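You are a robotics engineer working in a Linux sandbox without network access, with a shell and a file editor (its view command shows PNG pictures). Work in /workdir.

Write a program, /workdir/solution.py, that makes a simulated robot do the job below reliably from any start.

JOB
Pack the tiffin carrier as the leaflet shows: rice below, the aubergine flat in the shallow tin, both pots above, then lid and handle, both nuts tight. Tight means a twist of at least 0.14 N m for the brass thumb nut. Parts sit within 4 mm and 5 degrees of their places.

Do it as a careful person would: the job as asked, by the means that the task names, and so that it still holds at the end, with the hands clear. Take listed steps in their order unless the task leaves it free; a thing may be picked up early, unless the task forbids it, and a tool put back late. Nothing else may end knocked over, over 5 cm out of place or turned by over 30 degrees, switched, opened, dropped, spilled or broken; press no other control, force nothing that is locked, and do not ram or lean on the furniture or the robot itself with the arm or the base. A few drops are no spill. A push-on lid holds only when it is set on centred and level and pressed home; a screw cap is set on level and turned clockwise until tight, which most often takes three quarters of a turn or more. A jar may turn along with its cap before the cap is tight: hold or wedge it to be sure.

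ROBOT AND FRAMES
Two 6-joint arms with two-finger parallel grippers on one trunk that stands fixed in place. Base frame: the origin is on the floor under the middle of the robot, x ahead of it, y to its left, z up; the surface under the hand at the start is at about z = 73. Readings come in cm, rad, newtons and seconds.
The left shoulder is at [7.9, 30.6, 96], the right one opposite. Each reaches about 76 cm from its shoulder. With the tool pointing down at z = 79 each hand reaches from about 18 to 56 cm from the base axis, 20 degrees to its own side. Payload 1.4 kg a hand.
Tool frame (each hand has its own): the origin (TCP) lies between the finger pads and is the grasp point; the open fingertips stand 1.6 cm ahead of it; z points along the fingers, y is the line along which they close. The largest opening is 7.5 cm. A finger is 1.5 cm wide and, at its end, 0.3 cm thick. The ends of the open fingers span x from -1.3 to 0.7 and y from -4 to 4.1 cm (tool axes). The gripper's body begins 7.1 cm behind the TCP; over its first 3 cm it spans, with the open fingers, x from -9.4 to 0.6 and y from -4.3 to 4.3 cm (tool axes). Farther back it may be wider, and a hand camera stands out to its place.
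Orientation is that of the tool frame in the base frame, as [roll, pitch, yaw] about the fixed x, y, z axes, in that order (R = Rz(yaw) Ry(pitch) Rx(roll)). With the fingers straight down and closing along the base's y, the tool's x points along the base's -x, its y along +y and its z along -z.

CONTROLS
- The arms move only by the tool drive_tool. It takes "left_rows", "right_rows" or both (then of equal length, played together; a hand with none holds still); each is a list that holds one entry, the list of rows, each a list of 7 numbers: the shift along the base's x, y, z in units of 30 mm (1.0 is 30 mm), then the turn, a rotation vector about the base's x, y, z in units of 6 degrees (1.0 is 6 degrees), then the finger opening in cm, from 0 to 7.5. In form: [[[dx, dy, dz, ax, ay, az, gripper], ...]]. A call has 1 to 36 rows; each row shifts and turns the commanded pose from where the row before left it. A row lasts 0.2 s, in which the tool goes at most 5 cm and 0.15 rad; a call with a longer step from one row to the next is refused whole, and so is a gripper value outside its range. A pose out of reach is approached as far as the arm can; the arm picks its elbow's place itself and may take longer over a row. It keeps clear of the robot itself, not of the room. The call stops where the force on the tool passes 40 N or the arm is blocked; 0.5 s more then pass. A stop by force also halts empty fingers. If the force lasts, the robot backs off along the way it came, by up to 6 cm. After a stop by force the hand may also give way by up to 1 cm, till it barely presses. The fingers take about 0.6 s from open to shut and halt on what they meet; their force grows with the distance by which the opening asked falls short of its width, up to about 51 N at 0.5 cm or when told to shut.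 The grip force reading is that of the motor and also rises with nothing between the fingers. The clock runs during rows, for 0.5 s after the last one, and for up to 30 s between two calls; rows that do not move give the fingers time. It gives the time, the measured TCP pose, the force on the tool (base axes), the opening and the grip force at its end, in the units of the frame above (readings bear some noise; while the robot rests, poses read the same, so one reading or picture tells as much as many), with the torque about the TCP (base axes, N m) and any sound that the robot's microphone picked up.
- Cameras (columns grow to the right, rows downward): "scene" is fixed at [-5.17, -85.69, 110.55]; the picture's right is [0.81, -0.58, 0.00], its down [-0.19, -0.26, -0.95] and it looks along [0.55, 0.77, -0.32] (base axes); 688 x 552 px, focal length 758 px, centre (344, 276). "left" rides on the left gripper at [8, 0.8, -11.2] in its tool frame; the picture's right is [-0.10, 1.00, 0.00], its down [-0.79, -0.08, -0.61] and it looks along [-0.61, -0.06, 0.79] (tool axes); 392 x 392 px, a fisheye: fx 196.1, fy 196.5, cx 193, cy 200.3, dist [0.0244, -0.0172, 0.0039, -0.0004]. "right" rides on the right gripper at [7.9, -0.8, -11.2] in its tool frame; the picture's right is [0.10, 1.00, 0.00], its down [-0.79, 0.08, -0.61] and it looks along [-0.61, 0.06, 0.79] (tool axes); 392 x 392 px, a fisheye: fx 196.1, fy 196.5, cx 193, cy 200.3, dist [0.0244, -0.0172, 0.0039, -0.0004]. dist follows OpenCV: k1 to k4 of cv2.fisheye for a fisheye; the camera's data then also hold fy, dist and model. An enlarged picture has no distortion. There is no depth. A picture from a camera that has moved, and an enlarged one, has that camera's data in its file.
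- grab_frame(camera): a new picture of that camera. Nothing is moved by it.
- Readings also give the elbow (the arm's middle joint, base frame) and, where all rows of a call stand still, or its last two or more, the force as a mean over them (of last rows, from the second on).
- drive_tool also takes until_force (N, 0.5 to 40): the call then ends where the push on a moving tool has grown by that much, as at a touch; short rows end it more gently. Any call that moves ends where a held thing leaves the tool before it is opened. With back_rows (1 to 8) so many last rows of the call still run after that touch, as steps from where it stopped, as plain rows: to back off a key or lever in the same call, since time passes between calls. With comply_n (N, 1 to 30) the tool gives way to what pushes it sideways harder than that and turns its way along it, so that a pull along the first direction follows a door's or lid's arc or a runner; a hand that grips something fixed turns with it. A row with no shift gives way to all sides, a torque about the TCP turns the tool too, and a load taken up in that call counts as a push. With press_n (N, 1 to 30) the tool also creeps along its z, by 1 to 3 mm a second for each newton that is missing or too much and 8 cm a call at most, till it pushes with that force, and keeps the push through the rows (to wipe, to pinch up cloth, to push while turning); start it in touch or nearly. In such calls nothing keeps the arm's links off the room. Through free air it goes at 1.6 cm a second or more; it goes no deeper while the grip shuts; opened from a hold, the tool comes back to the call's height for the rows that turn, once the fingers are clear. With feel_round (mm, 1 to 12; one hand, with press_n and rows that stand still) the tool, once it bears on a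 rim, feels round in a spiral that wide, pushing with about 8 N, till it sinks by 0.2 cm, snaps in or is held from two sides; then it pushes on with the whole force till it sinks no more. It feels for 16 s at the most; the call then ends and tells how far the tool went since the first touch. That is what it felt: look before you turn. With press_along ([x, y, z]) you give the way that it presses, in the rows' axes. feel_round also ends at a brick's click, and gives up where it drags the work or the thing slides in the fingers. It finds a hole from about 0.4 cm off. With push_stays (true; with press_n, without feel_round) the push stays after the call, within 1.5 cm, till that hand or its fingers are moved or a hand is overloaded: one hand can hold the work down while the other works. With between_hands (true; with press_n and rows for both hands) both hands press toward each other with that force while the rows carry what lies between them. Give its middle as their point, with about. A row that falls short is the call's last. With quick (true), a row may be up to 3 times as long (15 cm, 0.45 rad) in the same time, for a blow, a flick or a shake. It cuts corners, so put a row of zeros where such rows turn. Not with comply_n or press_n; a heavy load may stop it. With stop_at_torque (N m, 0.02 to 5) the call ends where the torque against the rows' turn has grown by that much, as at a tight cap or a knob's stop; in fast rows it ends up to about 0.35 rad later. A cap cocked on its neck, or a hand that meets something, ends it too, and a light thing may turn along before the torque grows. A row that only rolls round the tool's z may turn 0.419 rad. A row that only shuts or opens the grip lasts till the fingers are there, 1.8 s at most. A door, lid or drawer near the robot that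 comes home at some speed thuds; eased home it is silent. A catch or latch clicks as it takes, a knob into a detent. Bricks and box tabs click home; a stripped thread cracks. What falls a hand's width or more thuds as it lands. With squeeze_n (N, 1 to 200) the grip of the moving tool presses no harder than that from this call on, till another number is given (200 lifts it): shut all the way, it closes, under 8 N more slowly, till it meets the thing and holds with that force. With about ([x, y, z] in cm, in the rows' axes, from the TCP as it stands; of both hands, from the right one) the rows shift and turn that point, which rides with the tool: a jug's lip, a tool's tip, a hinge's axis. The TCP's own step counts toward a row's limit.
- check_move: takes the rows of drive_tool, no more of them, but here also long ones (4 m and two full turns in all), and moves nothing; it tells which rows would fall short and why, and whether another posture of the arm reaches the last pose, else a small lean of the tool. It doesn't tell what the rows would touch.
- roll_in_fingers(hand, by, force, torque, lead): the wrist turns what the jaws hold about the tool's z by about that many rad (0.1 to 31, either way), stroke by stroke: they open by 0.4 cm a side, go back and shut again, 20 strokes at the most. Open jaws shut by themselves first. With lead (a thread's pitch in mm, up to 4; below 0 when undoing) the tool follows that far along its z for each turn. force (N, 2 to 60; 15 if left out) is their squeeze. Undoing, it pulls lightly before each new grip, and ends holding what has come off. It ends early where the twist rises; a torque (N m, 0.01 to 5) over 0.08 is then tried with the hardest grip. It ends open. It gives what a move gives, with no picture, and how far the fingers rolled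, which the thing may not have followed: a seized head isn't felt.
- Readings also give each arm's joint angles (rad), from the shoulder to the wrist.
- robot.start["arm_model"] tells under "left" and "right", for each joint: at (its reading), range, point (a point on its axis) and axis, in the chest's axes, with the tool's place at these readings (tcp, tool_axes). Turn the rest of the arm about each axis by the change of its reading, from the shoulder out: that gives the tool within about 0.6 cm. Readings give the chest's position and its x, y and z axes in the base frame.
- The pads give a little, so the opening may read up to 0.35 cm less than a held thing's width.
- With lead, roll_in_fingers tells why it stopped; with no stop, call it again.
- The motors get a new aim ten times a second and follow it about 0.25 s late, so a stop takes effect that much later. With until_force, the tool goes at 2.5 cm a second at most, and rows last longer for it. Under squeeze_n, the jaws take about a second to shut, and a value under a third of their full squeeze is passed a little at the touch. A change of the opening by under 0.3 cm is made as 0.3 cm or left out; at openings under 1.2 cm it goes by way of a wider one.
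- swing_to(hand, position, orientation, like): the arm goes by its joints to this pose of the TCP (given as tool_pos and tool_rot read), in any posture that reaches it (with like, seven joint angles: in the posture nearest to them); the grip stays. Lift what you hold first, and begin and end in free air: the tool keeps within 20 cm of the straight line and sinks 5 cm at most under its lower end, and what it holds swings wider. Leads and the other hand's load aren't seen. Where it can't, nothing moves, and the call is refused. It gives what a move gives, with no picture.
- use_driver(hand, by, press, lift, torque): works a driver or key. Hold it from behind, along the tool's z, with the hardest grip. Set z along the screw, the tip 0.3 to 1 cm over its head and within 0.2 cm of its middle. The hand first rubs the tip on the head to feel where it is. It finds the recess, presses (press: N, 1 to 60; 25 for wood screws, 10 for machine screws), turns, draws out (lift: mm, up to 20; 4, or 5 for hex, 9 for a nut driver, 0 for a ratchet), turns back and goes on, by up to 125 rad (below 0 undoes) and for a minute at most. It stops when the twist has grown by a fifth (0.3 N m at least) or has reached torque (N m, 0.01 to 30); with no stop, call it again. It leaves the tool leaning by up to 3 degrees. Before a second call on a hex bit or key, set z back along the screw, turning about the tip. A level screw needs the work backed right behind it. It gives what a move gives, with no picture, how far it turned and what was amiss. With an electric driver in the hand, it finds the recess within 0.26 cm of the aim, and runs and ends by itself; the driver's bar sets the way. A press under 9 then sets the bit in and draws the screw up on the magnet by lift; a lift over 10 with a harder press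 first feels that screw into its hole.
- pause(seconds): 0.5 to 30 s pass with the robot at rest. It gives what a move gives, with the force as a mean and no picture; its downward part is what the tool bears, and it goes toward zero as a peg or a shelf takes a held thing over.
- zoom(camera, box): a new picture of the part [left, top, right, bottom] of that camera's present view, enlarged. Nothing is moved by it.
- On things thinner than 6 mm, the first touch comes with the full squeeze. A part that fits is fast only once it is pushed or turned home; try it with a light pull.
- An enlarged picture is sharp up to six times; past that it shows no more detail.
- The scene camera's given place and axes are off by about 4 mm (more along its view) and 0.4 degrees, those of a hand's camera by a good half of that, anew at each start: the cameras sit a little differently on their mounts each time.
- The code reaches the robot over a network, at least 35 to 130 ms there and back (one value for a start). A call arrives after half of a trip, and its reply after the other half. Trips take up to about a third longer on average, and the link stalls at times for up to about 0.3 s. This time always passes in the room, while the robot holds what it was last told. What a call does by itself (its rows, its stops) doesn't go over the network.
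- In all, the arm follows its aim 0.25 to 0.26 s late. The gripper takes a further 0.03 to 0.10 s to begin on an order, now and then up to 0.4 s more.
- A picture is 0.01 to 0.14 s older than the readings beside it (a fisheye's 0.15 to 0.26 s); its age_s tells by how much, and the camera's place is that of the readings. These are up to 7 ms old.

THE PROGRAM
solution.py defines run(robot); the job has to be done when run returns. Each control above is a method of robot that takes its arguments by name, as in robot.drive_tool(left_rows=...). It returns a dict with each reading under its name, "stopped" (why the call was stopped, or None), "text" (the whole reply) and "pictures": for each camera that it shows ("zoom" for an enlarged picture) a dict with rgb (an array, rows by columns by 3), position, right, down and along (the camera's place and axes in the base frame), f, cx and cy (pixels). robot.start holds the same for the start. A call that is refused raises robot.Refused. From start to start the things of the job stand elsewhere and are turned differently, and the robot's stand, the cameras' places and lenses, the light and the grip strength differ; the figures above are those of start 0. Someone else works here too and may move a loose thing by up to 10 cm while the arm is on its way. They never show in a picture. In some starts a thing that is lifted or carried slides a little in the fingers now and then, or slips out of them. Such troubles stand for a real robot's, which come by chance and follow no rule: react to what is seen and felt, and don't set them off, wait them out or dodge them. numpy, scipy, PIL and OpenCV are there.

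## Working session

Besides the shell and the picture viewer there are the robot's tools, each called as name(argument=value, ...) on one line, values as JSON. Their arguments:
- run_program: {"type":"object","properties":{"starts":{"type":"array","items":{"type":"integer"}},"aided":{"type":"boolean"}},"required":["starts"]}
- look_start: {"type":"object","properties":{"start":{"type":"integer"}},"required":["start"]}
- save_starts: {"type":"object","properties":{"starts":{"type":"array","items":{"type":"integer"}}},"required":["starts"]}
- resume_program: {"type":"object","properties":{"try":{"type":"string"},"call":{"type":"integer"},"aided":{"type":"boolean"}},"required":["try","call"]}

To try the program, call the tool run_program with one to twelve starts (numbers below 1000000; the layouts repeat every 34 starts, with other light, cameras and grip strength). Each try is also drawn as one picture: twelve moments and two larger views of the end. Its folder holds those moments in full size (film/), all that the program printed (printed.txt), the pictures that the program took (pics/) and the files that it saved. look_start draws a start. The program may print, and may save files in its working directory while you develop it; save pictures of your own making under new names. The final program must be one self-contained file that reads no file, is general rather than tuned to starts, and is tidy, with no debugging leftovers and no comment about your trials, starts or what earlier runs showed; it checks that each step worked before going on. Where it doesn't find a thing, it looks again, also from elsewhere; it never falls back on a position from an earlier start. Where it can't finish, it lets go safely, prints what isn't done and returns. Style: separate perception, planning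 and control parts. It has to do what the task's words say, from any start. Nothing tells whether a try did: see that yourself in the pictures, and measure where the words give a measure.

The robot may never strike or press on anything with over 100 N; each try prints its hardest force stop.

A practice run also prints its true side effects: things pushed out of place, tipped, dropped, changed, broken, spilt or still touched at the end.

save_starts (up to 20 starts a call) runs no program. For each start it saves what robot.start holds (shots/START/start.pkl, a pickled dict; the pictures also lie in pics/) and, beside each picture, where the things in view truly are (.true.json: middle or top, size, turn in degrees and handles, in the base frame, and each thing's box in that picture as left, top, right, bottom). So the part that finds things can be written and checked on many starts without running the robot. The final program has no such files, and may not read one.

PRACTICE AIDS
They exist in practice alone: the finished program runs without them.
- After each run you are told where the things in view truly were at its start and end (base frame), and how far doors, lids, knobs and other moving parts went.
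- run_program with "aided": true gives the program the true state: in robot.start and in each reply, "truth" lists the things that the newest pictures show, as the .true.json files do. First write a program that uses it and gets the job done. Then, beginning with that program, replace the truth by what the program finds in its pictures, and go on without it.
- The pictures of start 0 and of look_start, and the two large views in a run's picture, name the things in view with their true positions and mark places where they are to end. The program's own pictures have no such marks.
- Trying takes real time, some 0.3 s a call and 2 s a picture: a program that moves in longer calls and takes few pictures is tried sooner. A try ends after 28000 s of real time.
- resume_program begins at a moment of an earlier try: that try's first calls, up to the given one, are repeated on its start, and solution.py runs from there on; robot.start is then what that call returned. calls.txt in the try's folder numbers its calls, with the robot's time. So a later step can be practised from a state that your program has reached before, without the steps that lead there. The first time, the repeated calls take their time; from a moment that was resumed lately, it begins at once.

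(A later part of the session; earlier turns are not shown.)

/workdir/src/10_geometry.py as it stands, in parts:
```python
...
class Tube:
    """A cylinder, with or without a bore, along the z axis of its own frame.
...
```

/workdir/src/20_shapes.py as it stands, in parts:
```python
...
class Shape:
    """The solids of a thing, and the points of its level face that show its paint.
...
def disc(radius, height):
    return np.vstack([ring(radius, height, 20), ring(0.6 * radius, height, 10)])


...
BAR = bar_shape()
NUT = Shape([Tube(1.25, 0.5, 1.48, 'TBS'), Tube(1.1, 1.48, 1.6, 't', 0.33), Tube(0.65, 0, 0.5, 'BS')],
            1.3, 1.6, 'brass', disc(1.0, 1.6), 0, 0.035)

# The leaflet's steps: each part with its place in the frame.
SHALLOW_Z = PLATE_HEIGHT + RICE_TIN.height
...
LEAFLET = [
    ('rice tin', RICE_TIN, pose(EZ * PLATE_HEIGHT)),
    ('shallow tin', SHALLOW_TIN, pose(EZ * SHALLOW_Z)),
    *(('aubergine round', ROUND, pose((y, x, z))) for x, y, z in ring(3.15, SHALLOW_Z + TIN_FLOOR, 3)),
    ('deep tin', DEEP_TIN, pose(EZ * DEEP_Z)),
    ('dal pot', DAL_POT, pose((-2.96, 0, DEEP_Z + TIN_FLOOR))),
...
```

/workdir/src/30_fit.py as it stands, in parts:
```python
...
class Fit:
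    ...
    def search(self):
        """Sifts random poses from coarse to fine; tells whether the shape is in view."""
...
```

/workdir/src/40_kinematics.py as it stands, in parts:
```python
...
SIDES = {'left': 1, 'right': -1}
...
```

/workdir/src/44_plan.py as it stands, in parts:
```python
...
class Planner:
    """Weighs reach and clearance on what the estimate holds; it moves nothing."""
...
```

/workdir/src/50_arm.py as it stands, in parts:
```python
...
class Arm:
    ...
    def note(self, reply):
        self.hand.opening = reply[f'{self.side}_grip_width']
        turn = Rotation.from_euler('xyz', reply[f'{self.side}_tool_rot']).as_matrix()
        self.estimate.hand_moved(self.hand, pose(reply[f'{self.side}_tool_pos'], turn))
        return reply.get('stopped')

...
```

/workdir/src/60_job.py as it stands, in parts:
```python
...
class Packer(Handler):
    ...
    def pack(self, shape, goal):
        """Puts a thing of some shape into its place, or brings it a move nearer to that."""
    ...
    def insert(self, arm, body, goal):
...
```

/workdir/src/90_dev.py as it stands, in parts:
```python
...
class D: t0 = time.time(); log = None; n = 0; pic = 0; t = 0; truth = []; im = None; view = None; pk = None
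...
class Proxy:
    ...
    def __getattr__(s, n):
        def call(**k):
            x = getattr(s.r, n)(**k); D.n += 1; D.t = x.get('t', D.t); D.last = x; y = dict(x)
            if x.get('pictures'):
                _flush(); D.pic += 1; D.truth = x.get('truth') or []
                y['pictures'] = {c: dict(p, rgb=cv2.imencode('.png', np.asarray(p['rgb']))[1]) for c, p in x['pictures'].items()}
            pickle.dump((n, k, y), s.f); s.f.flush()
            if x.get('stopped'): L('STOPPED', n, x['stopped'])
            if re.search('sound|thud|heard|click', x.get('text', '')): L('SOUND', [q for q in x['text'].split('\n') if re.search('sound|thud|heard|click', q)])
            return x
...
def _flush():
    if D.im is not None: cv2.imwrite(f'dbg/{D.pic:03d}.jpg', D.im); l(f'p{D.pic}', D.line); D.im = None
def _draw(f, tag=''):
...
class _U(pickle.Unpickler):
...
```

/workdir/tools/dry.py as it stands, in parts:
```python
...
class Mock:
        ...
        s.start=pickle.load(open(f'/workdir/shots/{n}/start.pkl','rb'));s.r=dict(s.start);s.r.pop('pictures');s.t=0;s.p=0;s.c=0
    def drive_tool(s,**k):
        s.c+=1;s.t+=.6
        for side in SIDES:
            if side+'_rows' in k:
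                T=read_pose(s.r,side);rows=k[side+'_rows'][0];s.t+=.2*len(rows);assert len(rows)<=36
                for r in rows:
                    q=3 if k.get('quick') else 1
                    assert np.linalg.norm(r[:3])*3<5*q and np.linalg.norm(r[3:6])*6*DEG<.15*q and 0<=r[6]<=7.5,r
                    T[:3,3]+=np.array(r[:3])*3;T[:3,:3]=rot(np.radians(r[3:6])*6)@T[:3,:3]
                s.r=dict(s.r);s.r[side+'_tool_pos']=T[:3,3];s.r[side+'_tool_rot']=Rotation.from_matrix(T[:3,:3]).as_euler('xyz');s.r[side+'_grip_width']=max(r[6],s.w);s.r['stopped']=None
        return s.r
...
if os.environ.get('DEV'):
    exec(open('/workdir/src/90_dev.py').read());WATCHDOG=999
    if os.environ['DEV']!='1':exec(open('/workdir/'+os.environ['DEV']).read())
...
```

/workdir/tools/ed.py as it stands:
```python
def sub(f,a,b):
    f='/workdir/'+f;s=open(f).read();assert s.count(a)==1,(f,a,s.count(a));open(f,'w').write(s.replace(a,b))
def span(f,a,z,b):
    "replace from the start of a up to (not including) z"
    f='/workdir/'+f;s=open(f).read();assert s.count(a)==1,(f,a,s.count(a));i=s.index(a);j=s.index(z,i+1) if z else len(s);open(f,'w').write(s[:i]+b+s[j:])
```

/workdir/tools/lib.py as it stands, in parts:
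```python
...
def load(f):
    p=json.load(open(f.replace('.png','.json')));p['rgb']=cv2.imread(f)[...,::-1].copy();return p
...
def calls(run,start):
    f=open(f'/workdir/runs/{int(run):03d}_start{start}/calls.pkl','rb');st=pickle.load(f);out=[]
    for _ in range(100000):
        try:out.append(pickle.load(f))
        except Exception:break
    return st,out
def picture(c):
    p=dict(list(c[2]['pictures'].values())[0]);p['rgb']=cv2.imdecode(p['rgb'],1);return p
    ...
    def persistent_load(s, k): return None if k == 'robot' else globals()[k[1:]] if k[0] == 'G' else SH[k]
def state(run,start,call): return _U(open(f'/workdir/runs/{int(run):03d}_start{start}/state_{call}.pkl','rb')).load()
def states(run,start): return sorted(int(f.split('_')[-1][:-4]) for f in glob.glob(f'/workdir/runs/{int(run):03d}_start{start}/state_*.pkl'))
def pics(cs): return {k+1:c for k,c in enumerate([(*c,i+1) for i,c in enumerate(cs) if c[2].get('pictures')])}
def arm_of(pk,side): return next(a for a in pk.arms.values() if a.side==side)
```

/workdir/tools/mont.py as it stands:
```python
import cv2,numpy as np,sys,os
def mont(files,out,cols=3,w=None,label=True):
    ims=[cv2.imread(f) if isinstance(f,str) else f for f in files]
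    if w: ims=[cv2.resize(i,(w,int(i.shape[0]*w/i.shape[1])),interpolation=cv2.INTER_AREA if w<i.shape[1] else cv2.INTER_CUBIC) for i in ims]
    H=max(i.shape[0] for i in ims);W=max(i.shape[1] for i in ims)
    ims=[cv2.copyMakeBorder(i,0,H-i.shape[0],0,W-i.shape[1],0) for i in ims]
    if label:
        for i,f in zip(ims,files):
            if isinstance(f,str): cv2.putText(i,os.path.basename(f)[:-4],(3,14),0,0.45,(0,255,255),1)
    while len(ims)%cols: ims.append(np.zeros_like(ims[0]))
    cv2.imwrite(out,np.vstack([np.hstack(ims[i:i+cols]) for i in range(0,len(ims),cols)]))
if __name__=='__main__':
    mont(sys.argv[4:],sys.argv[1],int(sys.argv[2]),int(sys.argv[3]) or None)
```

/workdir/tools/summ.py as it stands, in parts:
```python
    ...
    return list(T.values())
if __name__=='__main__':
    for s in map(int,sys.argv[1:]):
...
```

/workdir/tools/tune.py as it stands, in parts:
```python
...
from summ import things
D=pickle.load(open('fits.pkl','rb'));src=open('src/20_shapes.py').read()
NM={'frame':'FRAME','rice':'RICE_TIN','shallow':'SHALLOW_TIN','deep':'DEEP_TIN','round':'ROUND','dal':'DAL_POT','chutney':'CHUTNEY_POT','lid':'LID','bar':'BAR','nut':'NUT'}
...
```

```bash
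cd /workdir/runs; python3 ../tools/mont.py ../pics/m.jpg 3 588 010_start26/dbg/{170,178,179}.jpg 010_start4/dbg/{204,205,207}.jpg; cd ..; s=20;  c=$(grep -m1 'NUT' runs/010_start$s/log.txt | sed -E 's/\[c([0-9]+).*/\1/'); W=900 tools/lg 10 $s $((c-1)) | sed -E "s/(right|left)_//g; s/', '/|/g" ;  W=900 tools/lg 10 26 414 | sed -E "s/(right|left)_//g; s/', '/|/g" 
```

```text
[c606 p261] NUT right [30.6 2.6 91.7] hd167 ln-1 room0.16; went right [30.6 2.6 94.6] hd167 ln-1 room0.16 off [.31 .01]
[c611 p264] obs nut rel [7.26 .24 18.32] ax[-.3 -.9] y-75.3 TRUE [7.1 .31 18.5] t0 y-42.0 F[34.5, -3.7, 82.8] -57.0 0; s(0.15) .28/0.9 .15/0.7
[c615 p267] obs nut rel [7.43 -.11 18.42] ax[-.8 -.5] y-75.3 TRUE [7.34 -.07 18.6] t1 y-42.0 F[34.5, -3.7, 82.8] -57.0 0; s(0.08) .38/1.0 .09/1.1 .09/1.0 .03/1.0
[c621 p270] obs nut rel [7.37 -.04 17.63] ax[-1. -.9] y-75.2 TRUE [7.32 .09 17.8] t1 y-42.0 F[34.5, -3.7, 82.8] -57.0 0; s(0.05) .08/1.4 .09/1.5 .06/0.7 .11/0.6 .07/0.6 .02/0.6
[c627 p270] in hand [.11 .05 -1.94 -.01 -.04 1.06] 2.262362812710752
[c631 p273] obs nut rel [7.16 .06 17.05] ax[-.7 -.7] y-75.1 TRUE [7.01 .18 17.2] t1 y-42.0 F[34.5, -3.7, 82.8] -57.0 0
[c632 p273] SOUND ['heard: thud']
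[c632 p273] ROLL 1.0 ['t: 786.4|tool_pos: [31.07, 2.31, 93.81]|tool_rot: [-3.077, -.01, -1.204]|contact_force: [-3.0, -4.0, -.3]|mean force: [-2.74, -4.22, -1.67]|wrist_torque: [.06, -.02, .05]|grip_width: 3.91|grip_force: .0|joint angles: [1.018, .606, .0, 1.203, 1.288, 1.62, -.922]|heard: thud|fingers rolled: .995|strokes: 1'] None
[c633 p274] [([46.3, 15.3, 75.5], -92.0, 90), ([34.5, -3.7, 82.8], -57.0, 0)]
[c634 p274] STOPPED roll_in_fingers the jaws are shut, and hold nothing
[c634 p274] ROLL 6.3 ['t: 790.8|tool_pos: [31.03, 2.26, 93.76]|tool_rot: [-3.077, -.012, -1.208]|contact_force: [-.9, -1.8, -.2]|mean force: [-1.13, -2.05, -.79]|wrist_torque: [.06, .04, -.01]|grip_width: .0|grip_force: 45.6|joint angles: [1.018, .606, .0, 1.206, 1.286, 1.62, -.918]|fingers rolled: .0|strokes: 0|stopped: the jaws are shut, and hold nothing'] the jaws are shut, and hold nothing
[c635 p275] [([46.9, 27.1, 75.5], 92.0, 90), ([34.5, -3.7, 82.8], -57.0, 0)]
[c640 p278] obs nut rel [7.38 .15 16.8] ax[-.2 -.4] y-74.6 TRUE [19.39 -26.95 .53] t90 y-31.0 F[34.5, -3.7, 82.8] -57.0 0
[c640 p278] STEP pack ['nut']
[c640 p278] PICK nut right [42.5 -42.5 75.1] hd-90 ln-12 room0.70; went right [42.5 -42.5 79.6] hd-90 ln-12 room0.58 off [.18 .]; s(0.5) .16/0.2
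[c643 p280] confirm nut [42.4 -42.2 73.9] t12 err[-.1 .1 .] T12; s(0.5) 1.30/1.2 .09/1.0
[c646 p282] confirm nut [42.5 -42.2 73.9] t12 err[-. .1 .] T12; s(0.15) .13/1.5 .25/0.5 .05/0.1; s(0.06) .31/0.5 .02/0.7; grip right .0 -> 2.53 16.6
[c652 p282] NUT right [38.6 -9.9 91.7] hd32 ln0 room0.27; went right [38.6 -9.9 94.6] hd32 ln0 room0.16 off [.39 .02]
[c656 p285] obs nut rel [-7.54 .14 18.71] ax[-3.1 -.] y-.8 TRUE [-7.54 .21 18.9] t6 y-1.0 F[34.5, -3.7, 82.8] -57.0 0; s(0.15) .25/3.2 .10/0.9
[c658 p286] WATCHDOG

[c417 p194] obs nut rel [-7.54 .35 18.4] ax[.5 -.8] y-16.0 TRUE [-7.62 .27 18.6] t1 y57.0 F[31.8, -8.6, 82.8] -60.0 0; s(0.15) .38/1.4 .17/1.1 .10/1.0
[c422 p197] obs nut rel [-7.39 -.23 18.24] ax[-.2 3.] y-15.5 TRUE [-7.49 -.21 18.4] t1 y57.0 F[31.8, -8.6, 82.8] -60.0 0; s(0.08) .35/3.0 .22/0.9 .08/0.5 .07/0.5
[c428 p200] obs nut rel [-7.32 -.04 17.73] ax[-.6 -1.3] y-14.8 TRUE [-7.44 -.09 18.] t3 y58.0 F[31.8, -8.6, 82.8] -60.0 0; s(0.05) .15/1.4 .38/1.0 .22/0.2 .08/0.4 .14/0.4 .18/0.5 .02/0.3
[c434 p200] in hand [.21 .06 -1.98 .01 -.03 1.32] 1.5520225882940522
[c435 p200] SOUND ['heard: thud']
[c438 p203] obs nut rel [-7.34 .34 17.01] ax[-. .1] y-15.1 TRUE [-7.42 .38 17.2] t1 y58.0 F[31.8, -8.6, 82.8] -60.0 0
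[c439 p203] SOUND ['heard: thud, thud']
[c439 p203] ROLL 1.0 ['t: 532.6|tool_pos: [35.29, -14.56, 92.93]|tool_rot: [-3.126, .045, 2.684]|contact_force: [2.1, .2, .9]|mean force: [1.35, .66, 1.56]|wrist_torque: [.03, -.01, .01]|grip_width: 3.92|grip_force: .0|joint angles: [.407, .33, .0, 1.635, 1.161, 1.614, .864]|heard: thud, thud|fingers rolled: .995|strokes: 1'] None
[c440 p204] [([28.6, 22.9, 75.5], -83.0, 90), ([31.8, -8.6, 82.8], -60.0, 0)]
[c441 p204] SOUND ['heard: thud']
[c441 p204] ROLL 6.3 ['t: 560.2|tool_pos: [36.03, -14.45, 92.59]|tool_rot: [-3.119, .04, 2.744]|contact_force: [.8, -.5, .2]|mean force: [.7, .1, -.6]|wrist_torque: [.0, -.02, .01]|grip_width: 1.22|grip_force: .1|joint angles: [.407, .372, .0, 1.592, 1.168, 1.616, .805]|heard: thud|fingers rolled: 6.301|strokes: 3'] None
[c442 p205] [([28.6, 22.9, 75.5], -83.0, 90), ([32.0, -8.7, 82.8], -59.0, 0)]
[c443 p205] ROLL 20 ['t: 634.0|tool_pos: [35.95, -14.19, 92.91]|tool_rot: [3.11, .066, 1.995]|contact_force: [-1.3, -1.6, -.2]|mean force: [-.85, -.98, -.07]|wrist_torque: [-.05, -.01, .02]|grip_width: 1.19|grip_force: .0|joint angles: [.387, .237, .0, 1.752, 1.119, 1.635, 1.532]|fingers rolled: 7.348|strokes: 9'] None
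[c444 p206] [([28.6, 22.9, 75.5], -83.0, 90), ([32.1, -8.7, 82.8], -58.0, 0)]
[c445 p206] ROLL 31 ['t: 723.0|tool_pos: [36.18, -14.38, 92.79]|tool_rot: [3.082, .038, 1.627]|contact_force: [3.3, 1.3, .9]|mean force: [3.11, .88, .86]|wrist_torque: [.01, .01, .02]|grip_width: 1.19|grip_force: .1|joint angles: [.382, .176, .0, 1.834, 1.086, 1.625, 1.894]|fingers rolled: 7.418|strokes: 10'] None
[c446 p207] [([28.6, 22.9, 75.5], -83.0, 90), ([32.2, -8.9, 82.8], -59.0, 0)]
[c447 p207] STOPPED roll_in_fingers it turns too hard, or the strokes slip, at about .14 N m
[c447 p207] ROLL 31 ['t: 773.6|tool_pos: [36.32, -14.64, 92.51]|tool_rot: [-3.094, .063, -3.094]|contact_force: [.5, -.3, .8]|mean force: [.14, -.12, -.3]|wrist_torque: [.0, .0, -.04]|grip_width: 5.19|grip_force: .0|joint angles: [.45, .394, .0, 1.56, 1.147, 1.639, .405]|fingers rolled: 2.793|strokes: 5|stopped: it turns too hard, or the strokes slip, at about .14 N m'] it turns too hard, or the strokes slip, at about .14 N m
[c448 p208] [([28.6, 22.9, 75.5], -83.0, 90), ([32.2, -8.9, 82.8], -58.0, 0)]
[c453 p211] UNSEEN nut rel [-7.07 .29 15.5] ax[. .] y-15.2 TRUE [29.29 -12.9 .51] t90 y-25.0 F[32.2, -8.9, 82.8] -58.0 0
[c453 p211] END
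```

View /workdir/pics/m.jpg

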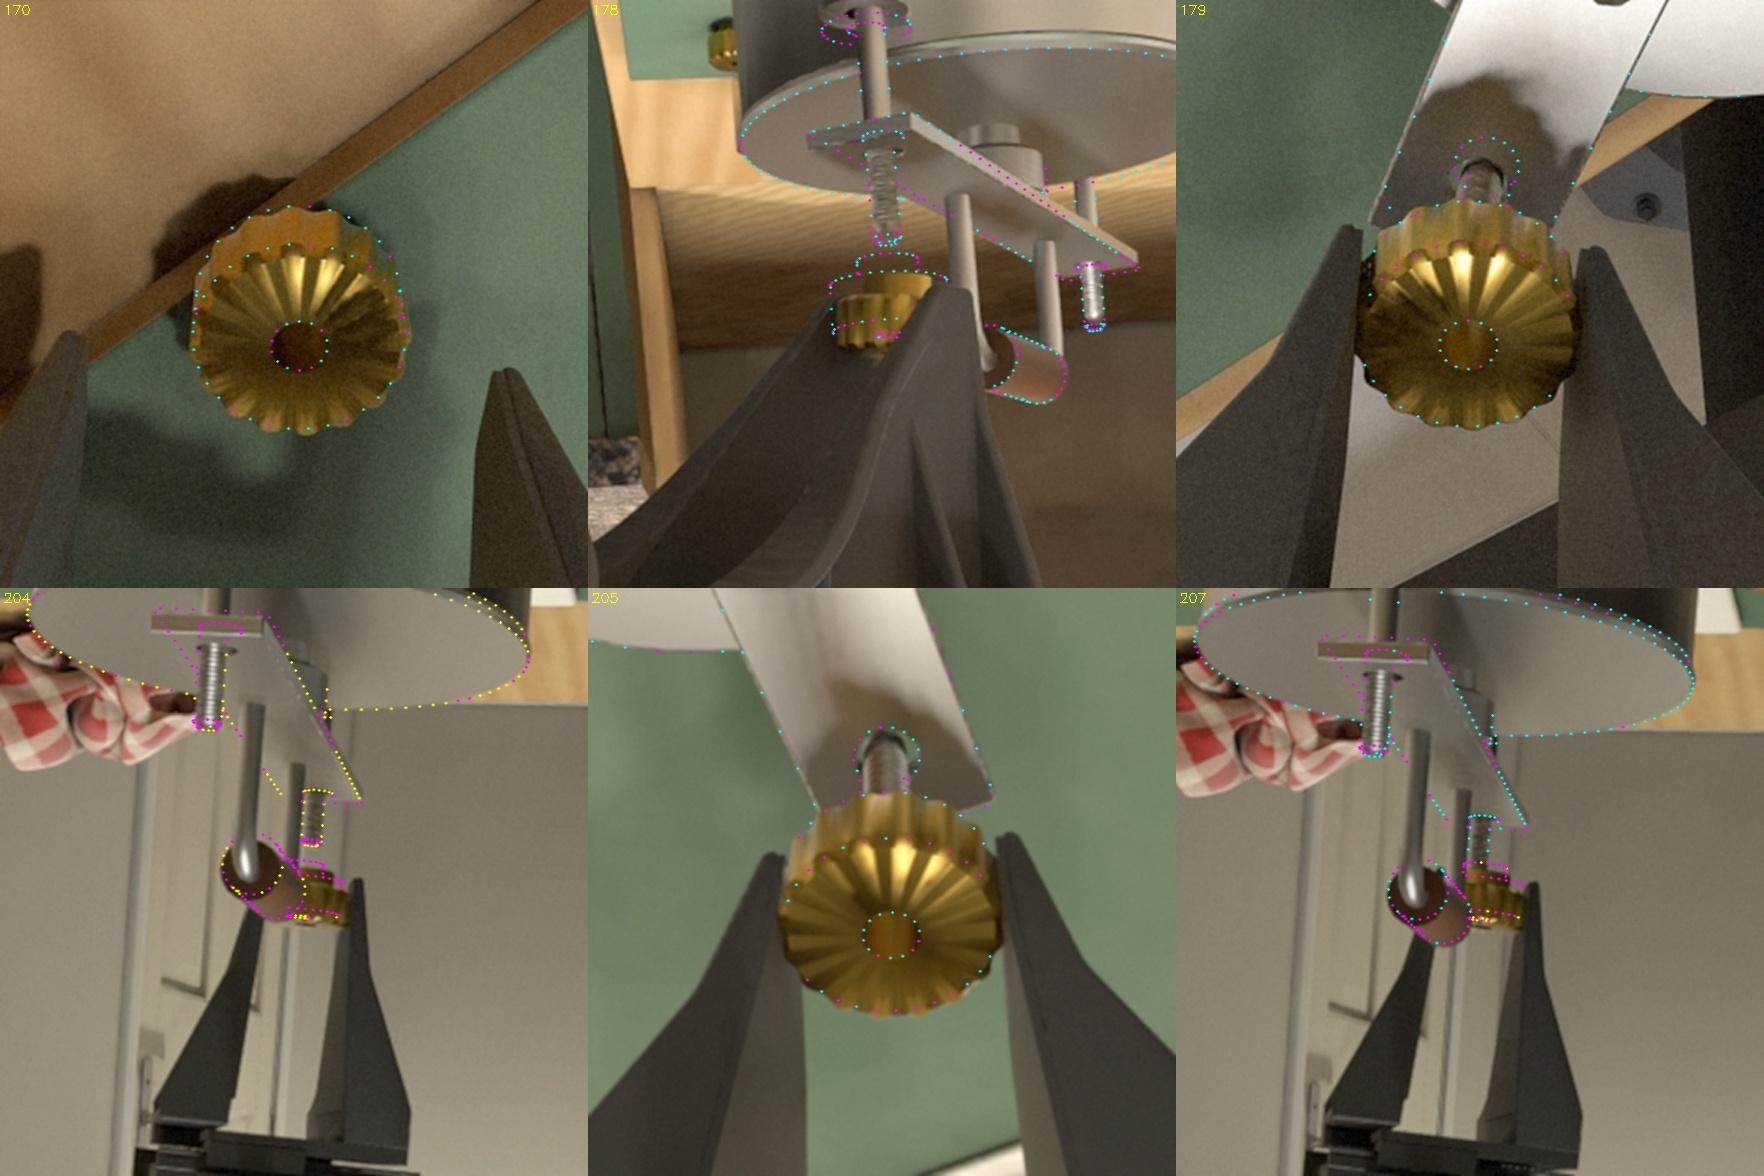

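```bash
cd /workdir; cat > tools/crop.py <<'E'
# crop.py half cols run:start:pic[:x:y] ...
from lib import *
h=int(sys.argv[1]);ims=[];C={}
for a in sys.argv[3:]:
    r,s,p,*xy=map(int,a.split(':'))
    if (r,s) not in C:C[r,s]=pics(calls(r,s)[1])
    im=picture(C[r,s][p])['rgb'][...,::-1];x,y=xy or (196,196);im=im[max(y-h,0):y+h,max(x-h,0):x+h]
    im=cv2.resize((255*(im/255)**.7).astype('u1'),(450,450),interpolation=cv2.INTER_CUBIC);cv2.putText(im,a,(3,14),0,.5,(0,255,255));ims.append(im)
mont(ims,'/workdir/pics/m.jpg',int(sys.argv[2]))
E
python3 tools/crop.py 80 4 10:26:{178,181,199,202} 10:20:{269,272,284} 10:26:183; python3 - <<'E'
import sys;sys.path.insert(0,'/workdir/tools')
from lib import *
st,cs=calls(10,26);T=pics(cs)[179][2]['truth']
print(type(T), [t for t in (T['things'] if isinstance(T,dict) else T) if 'nut' in t['name'] or 'frame' in t['name']])
print(states(10,26),states(10,20),states(10,4),states(10,25))
E
```

```text
<class 'list'> [{'name': 'tiffin frame', 'centre': [31.8, -8.6, 82.8], 'size': [17.2, 13.2, 17.2], 'yaw': -60.0, 'tilt': 0, 'foot_top_z': [74.2, 91.4]}, {'name': 'brass thumb nut', 'centre': [28.2, -2.5, 93.2], 'size': [2.6, 2.6, 1.6], 'yaw': 11.0, 'tilt': 6, 'foot_top_z': [92.2, 94.2]}, {'name': 'brass thumb nut', 'centre': [26.8, -38.5, 75.0], 'size': [2.6, 2.6, 1.6], 'yaw': -107.0, 'tilt': 0, 'foot_top_z': [74.2, 75.8]}]
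[86, 110, 162, 209, 262, 298, 355, 402] [47, 73, 96, 147, 198, 245, 292, 364, 409, 461, 503, 547, 594, 640] [49, 72, 100, 146, 194, 248, 295, 399, 472] [50, 76, 97, 149, 198, 241, 291, 364, 412, 458, 551, 595]
```

View /workdir/pics/m.jpg

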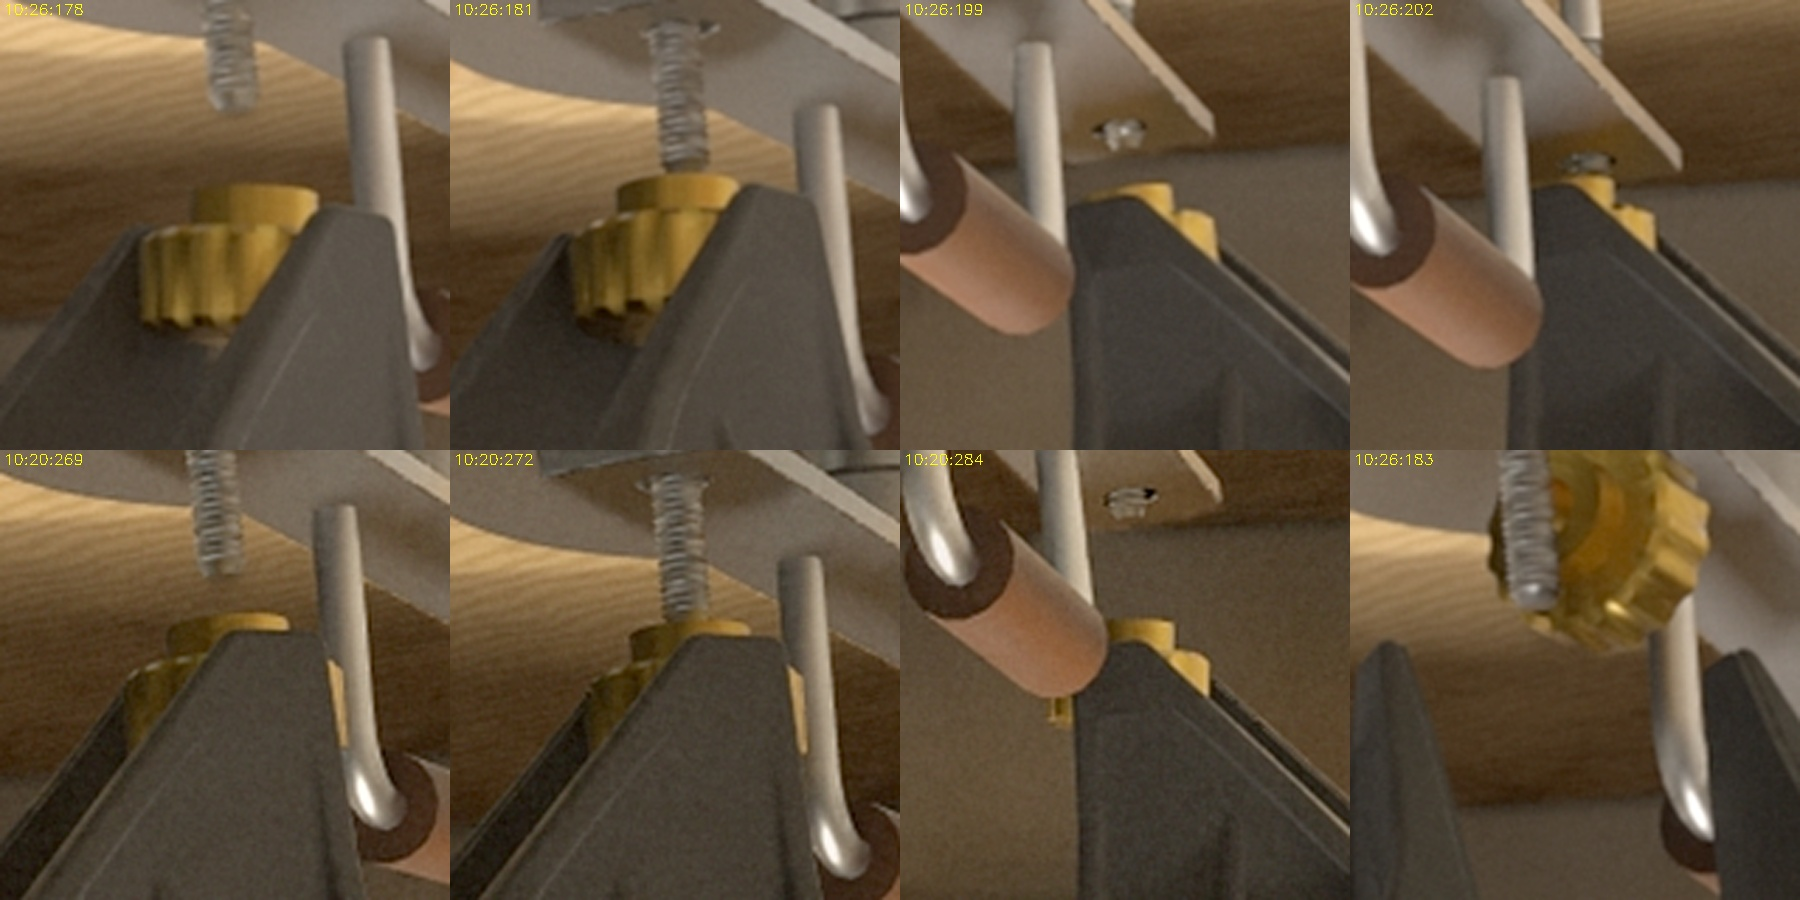

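```bash
cd /workdir; cat > tools/replay.py <<'E'
# replay.py RUN START STATE SHAPE [leaflet index]: reruns one step's perception on recorded pictures
from lib import *
import io
exec(open('/workdir/src/90_dev.py').read().replace("cv2.imwrite(f'dbg/","cv2.imwrite(f'/tmp/dbg/"));os.makedirs('/tmp/dbg',exist_ok=True)
class End(Exception):pass
class Replay:
    def __init__(s,run,start,call):
        s.start,s.cs=calls(run,start);s.i=call;s.op={};D.pic=sum(1 for c in s.cs[:call] if c[2].get('pictures'))
        for c in s.cs[:call]:s.key(c[1],True)
    def key(s,k,keep=False):
        for side in SIDES:
            if side+'_rows' in k:
                o=k[side+'_rows'][0][-1][6]==0;ch=s.op.get(side,False)!=o
                if keep:s.op[side]=o
                return side,ch
        return None,False
    def step(s):
        if s.i>=len(s.cs):raise End
        c=s.cs[s.i];s.i+=1;D.n=s.i;side,ch=s.key(c[1],True)
        if side:arm_of(s.pk,side).note(c[2]);s.last=D.last=c[2]
        elif not c[2].get('pictures'):raise End
        return c,ch
    def drive_tool(s,**k):
        side,ch=s.key(k)
        for _ in range(99):
            if s.i>=len(s.cs):raise End
            sd,c2=s.key(s.cs[s.i][1])
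            if ch and not sd:raise End
            if not sd or c2 and not ch:break
            s.step()
            if c2:break
        return s.last
    def grab_frame(s,camera,box=None):
        for _ in range(99):
            c,ch=s.step()
            if ch:raise End
            if c[2].get('pictures'):
                if c[1]['camera']!=camera or bool(box)!=(c[0]=='zoom'):raise End
                _flush();D.pic+=1;D.truth=c[2].get('truth');return {'pictures':{'zoom' if box else camera:picture(c)}}
    zoom=grab_frame
def replay(run,start,call,index,show='obs|UNSEEN|confirm|SETB'):
    D.robot=r=Replay(run,start,call);D.log=io.StringIO();D.im=None
    r.pk=pk=_U(open(f'/workdir/runs/{int(run):03d}_start{start}/state_{call}.pkl','rb')).load()
    r.last=next(c[2] for c in r.cs[:call][::-1] if c[0]=='drive_tool')
    Planner.route=lambda s,h,e:[e]
    try:pk.pack(*LEAFLET[index][1:])
    except (End,Setback):pass
    _flush()
    for q in D.log.getvalue().split('\n'):
        if re.search(show,q):print(re.sub(r' t\d+ w\d+ u\d+| y-?[\d.]+| F\[.*','',re.sub(' +',' ',q)))
    return pk
if __name__=='__main__':
    for a in sys.argv[1:]:print(a);replay(*map(int,a.split(':')),**({'show':os.environ['S']} if 'S' in os.environ else {}))
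E
python3 - <<'E'
import sys;sys.path.insert(0,'/workdir/tools')
from ed import *
span('src/20_shapes.py',"NUT = Shape(","# The leaflet's steps","""NUT = Shape([Tube(1.27, 0.6, 1.6, 'TBt', 0.3), Tube(1.29, 0.6, 1.55, 'S', 1.28), Tube(0.7, 0, 0.6, 'BS')],
            1.3, 1.6, 'brass', disc(1.0, 1.6), 0, 0.035)

""")
E
S='obs|UNS|conf|p[0-9]+ .*nut' python3 tools/replay.py 10:26:355:10 10:20:594:10 | sed -E 's/(boar|chut|dal|roun|plat)!? [0-9a-z]+ //g'
```

```text
10:26:355:10
[c0 p164] PICK nut right [ 38.8 -45.3 76.2] hd45 ln0 room0.94
10:20:594:10
[c359 p257] PICK nut right [ 25.7 -31.4 76.2] hd-60 ln0 room0.52
 p258 nut 66 
[c598 p259] confirm nut [ 25.7 -31.4 75. ] t0 err[-0.1 0.1 -0. ] T0
 p259 nut 68 
 p260 nut 74 
[c601 p261] confirm nut [ 25.8 -31.4 74.9] t0 err[-0. 0.1 -0.1] T0
[c608 p261] INSERT nut right [30.6 2.6 91.7] hd167 ln-1 room0.16
 p261 nut 71 
 p262 fram 60 nut 50 
 p263 fram 48 nut 74 
[c611 p264] obs nut rel [ 7.24 0.29 18.14] ax[ 4.3 -2.7] sd[0.07 0.1 0.14] TRUE [ 7.03 0.31 18.51] t0
 p264 fram 59 ~nut 76v79p90 
 p265 fram 59 nut 56 
 p266 fram 49 nut 69 
[c615 p267] obs nut rel [ 7.49 0.04 18.04] ax[ 3.7 -3.4] sd[0.03 0.03 0.03] TRUE [ 7.26 -0.09 18.61] t1
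 p267 fram 58 nut 76 
 p268 fram 60 nut 58 
 p269 fram 46s10 ~nut 63v56p86 
[c621 p270] obs nut rel [ 7.42 0.09 17.28] ax[ 4.4 -3. ] sd[0.06 0.1 0.14] TRUE [ 7.22 0.04 17.81] t1
 p270 fram 47 ~nut 77v81p94 
 p271 fram 59 nut 61 
 p272 fram 47 nut! 50v41p49 
[c631 p273] obs nut rel [ 7.21 0.32 16.54] ax[ 5. -4.2] sd[0.05 0.08 0.12] TRUE [ 6.91 0.16 17.21] t1
 p273 fram 48 nut 64 
```

```bash
cd /workdir; ls; wc -l src/*.py
```

```text
cal1.pkl
fits.pkl
pics
probes
runs
shots
solution.py
src
start0
tools
   233 src/10_geometry.py
   184 src/20_shapes.py
   309 src/30_fit.py
   205 src/32_estimate.py
   225 src/34_eye.py
    55 src/40_kinematics.py
   122 src/42_grips.py
   287 src/44_plan.py
    98 src/50_arm.py
   190 src/52_handling.py
   158 src/60_job.py
    98 src/90_dev.py
  2164 total
```

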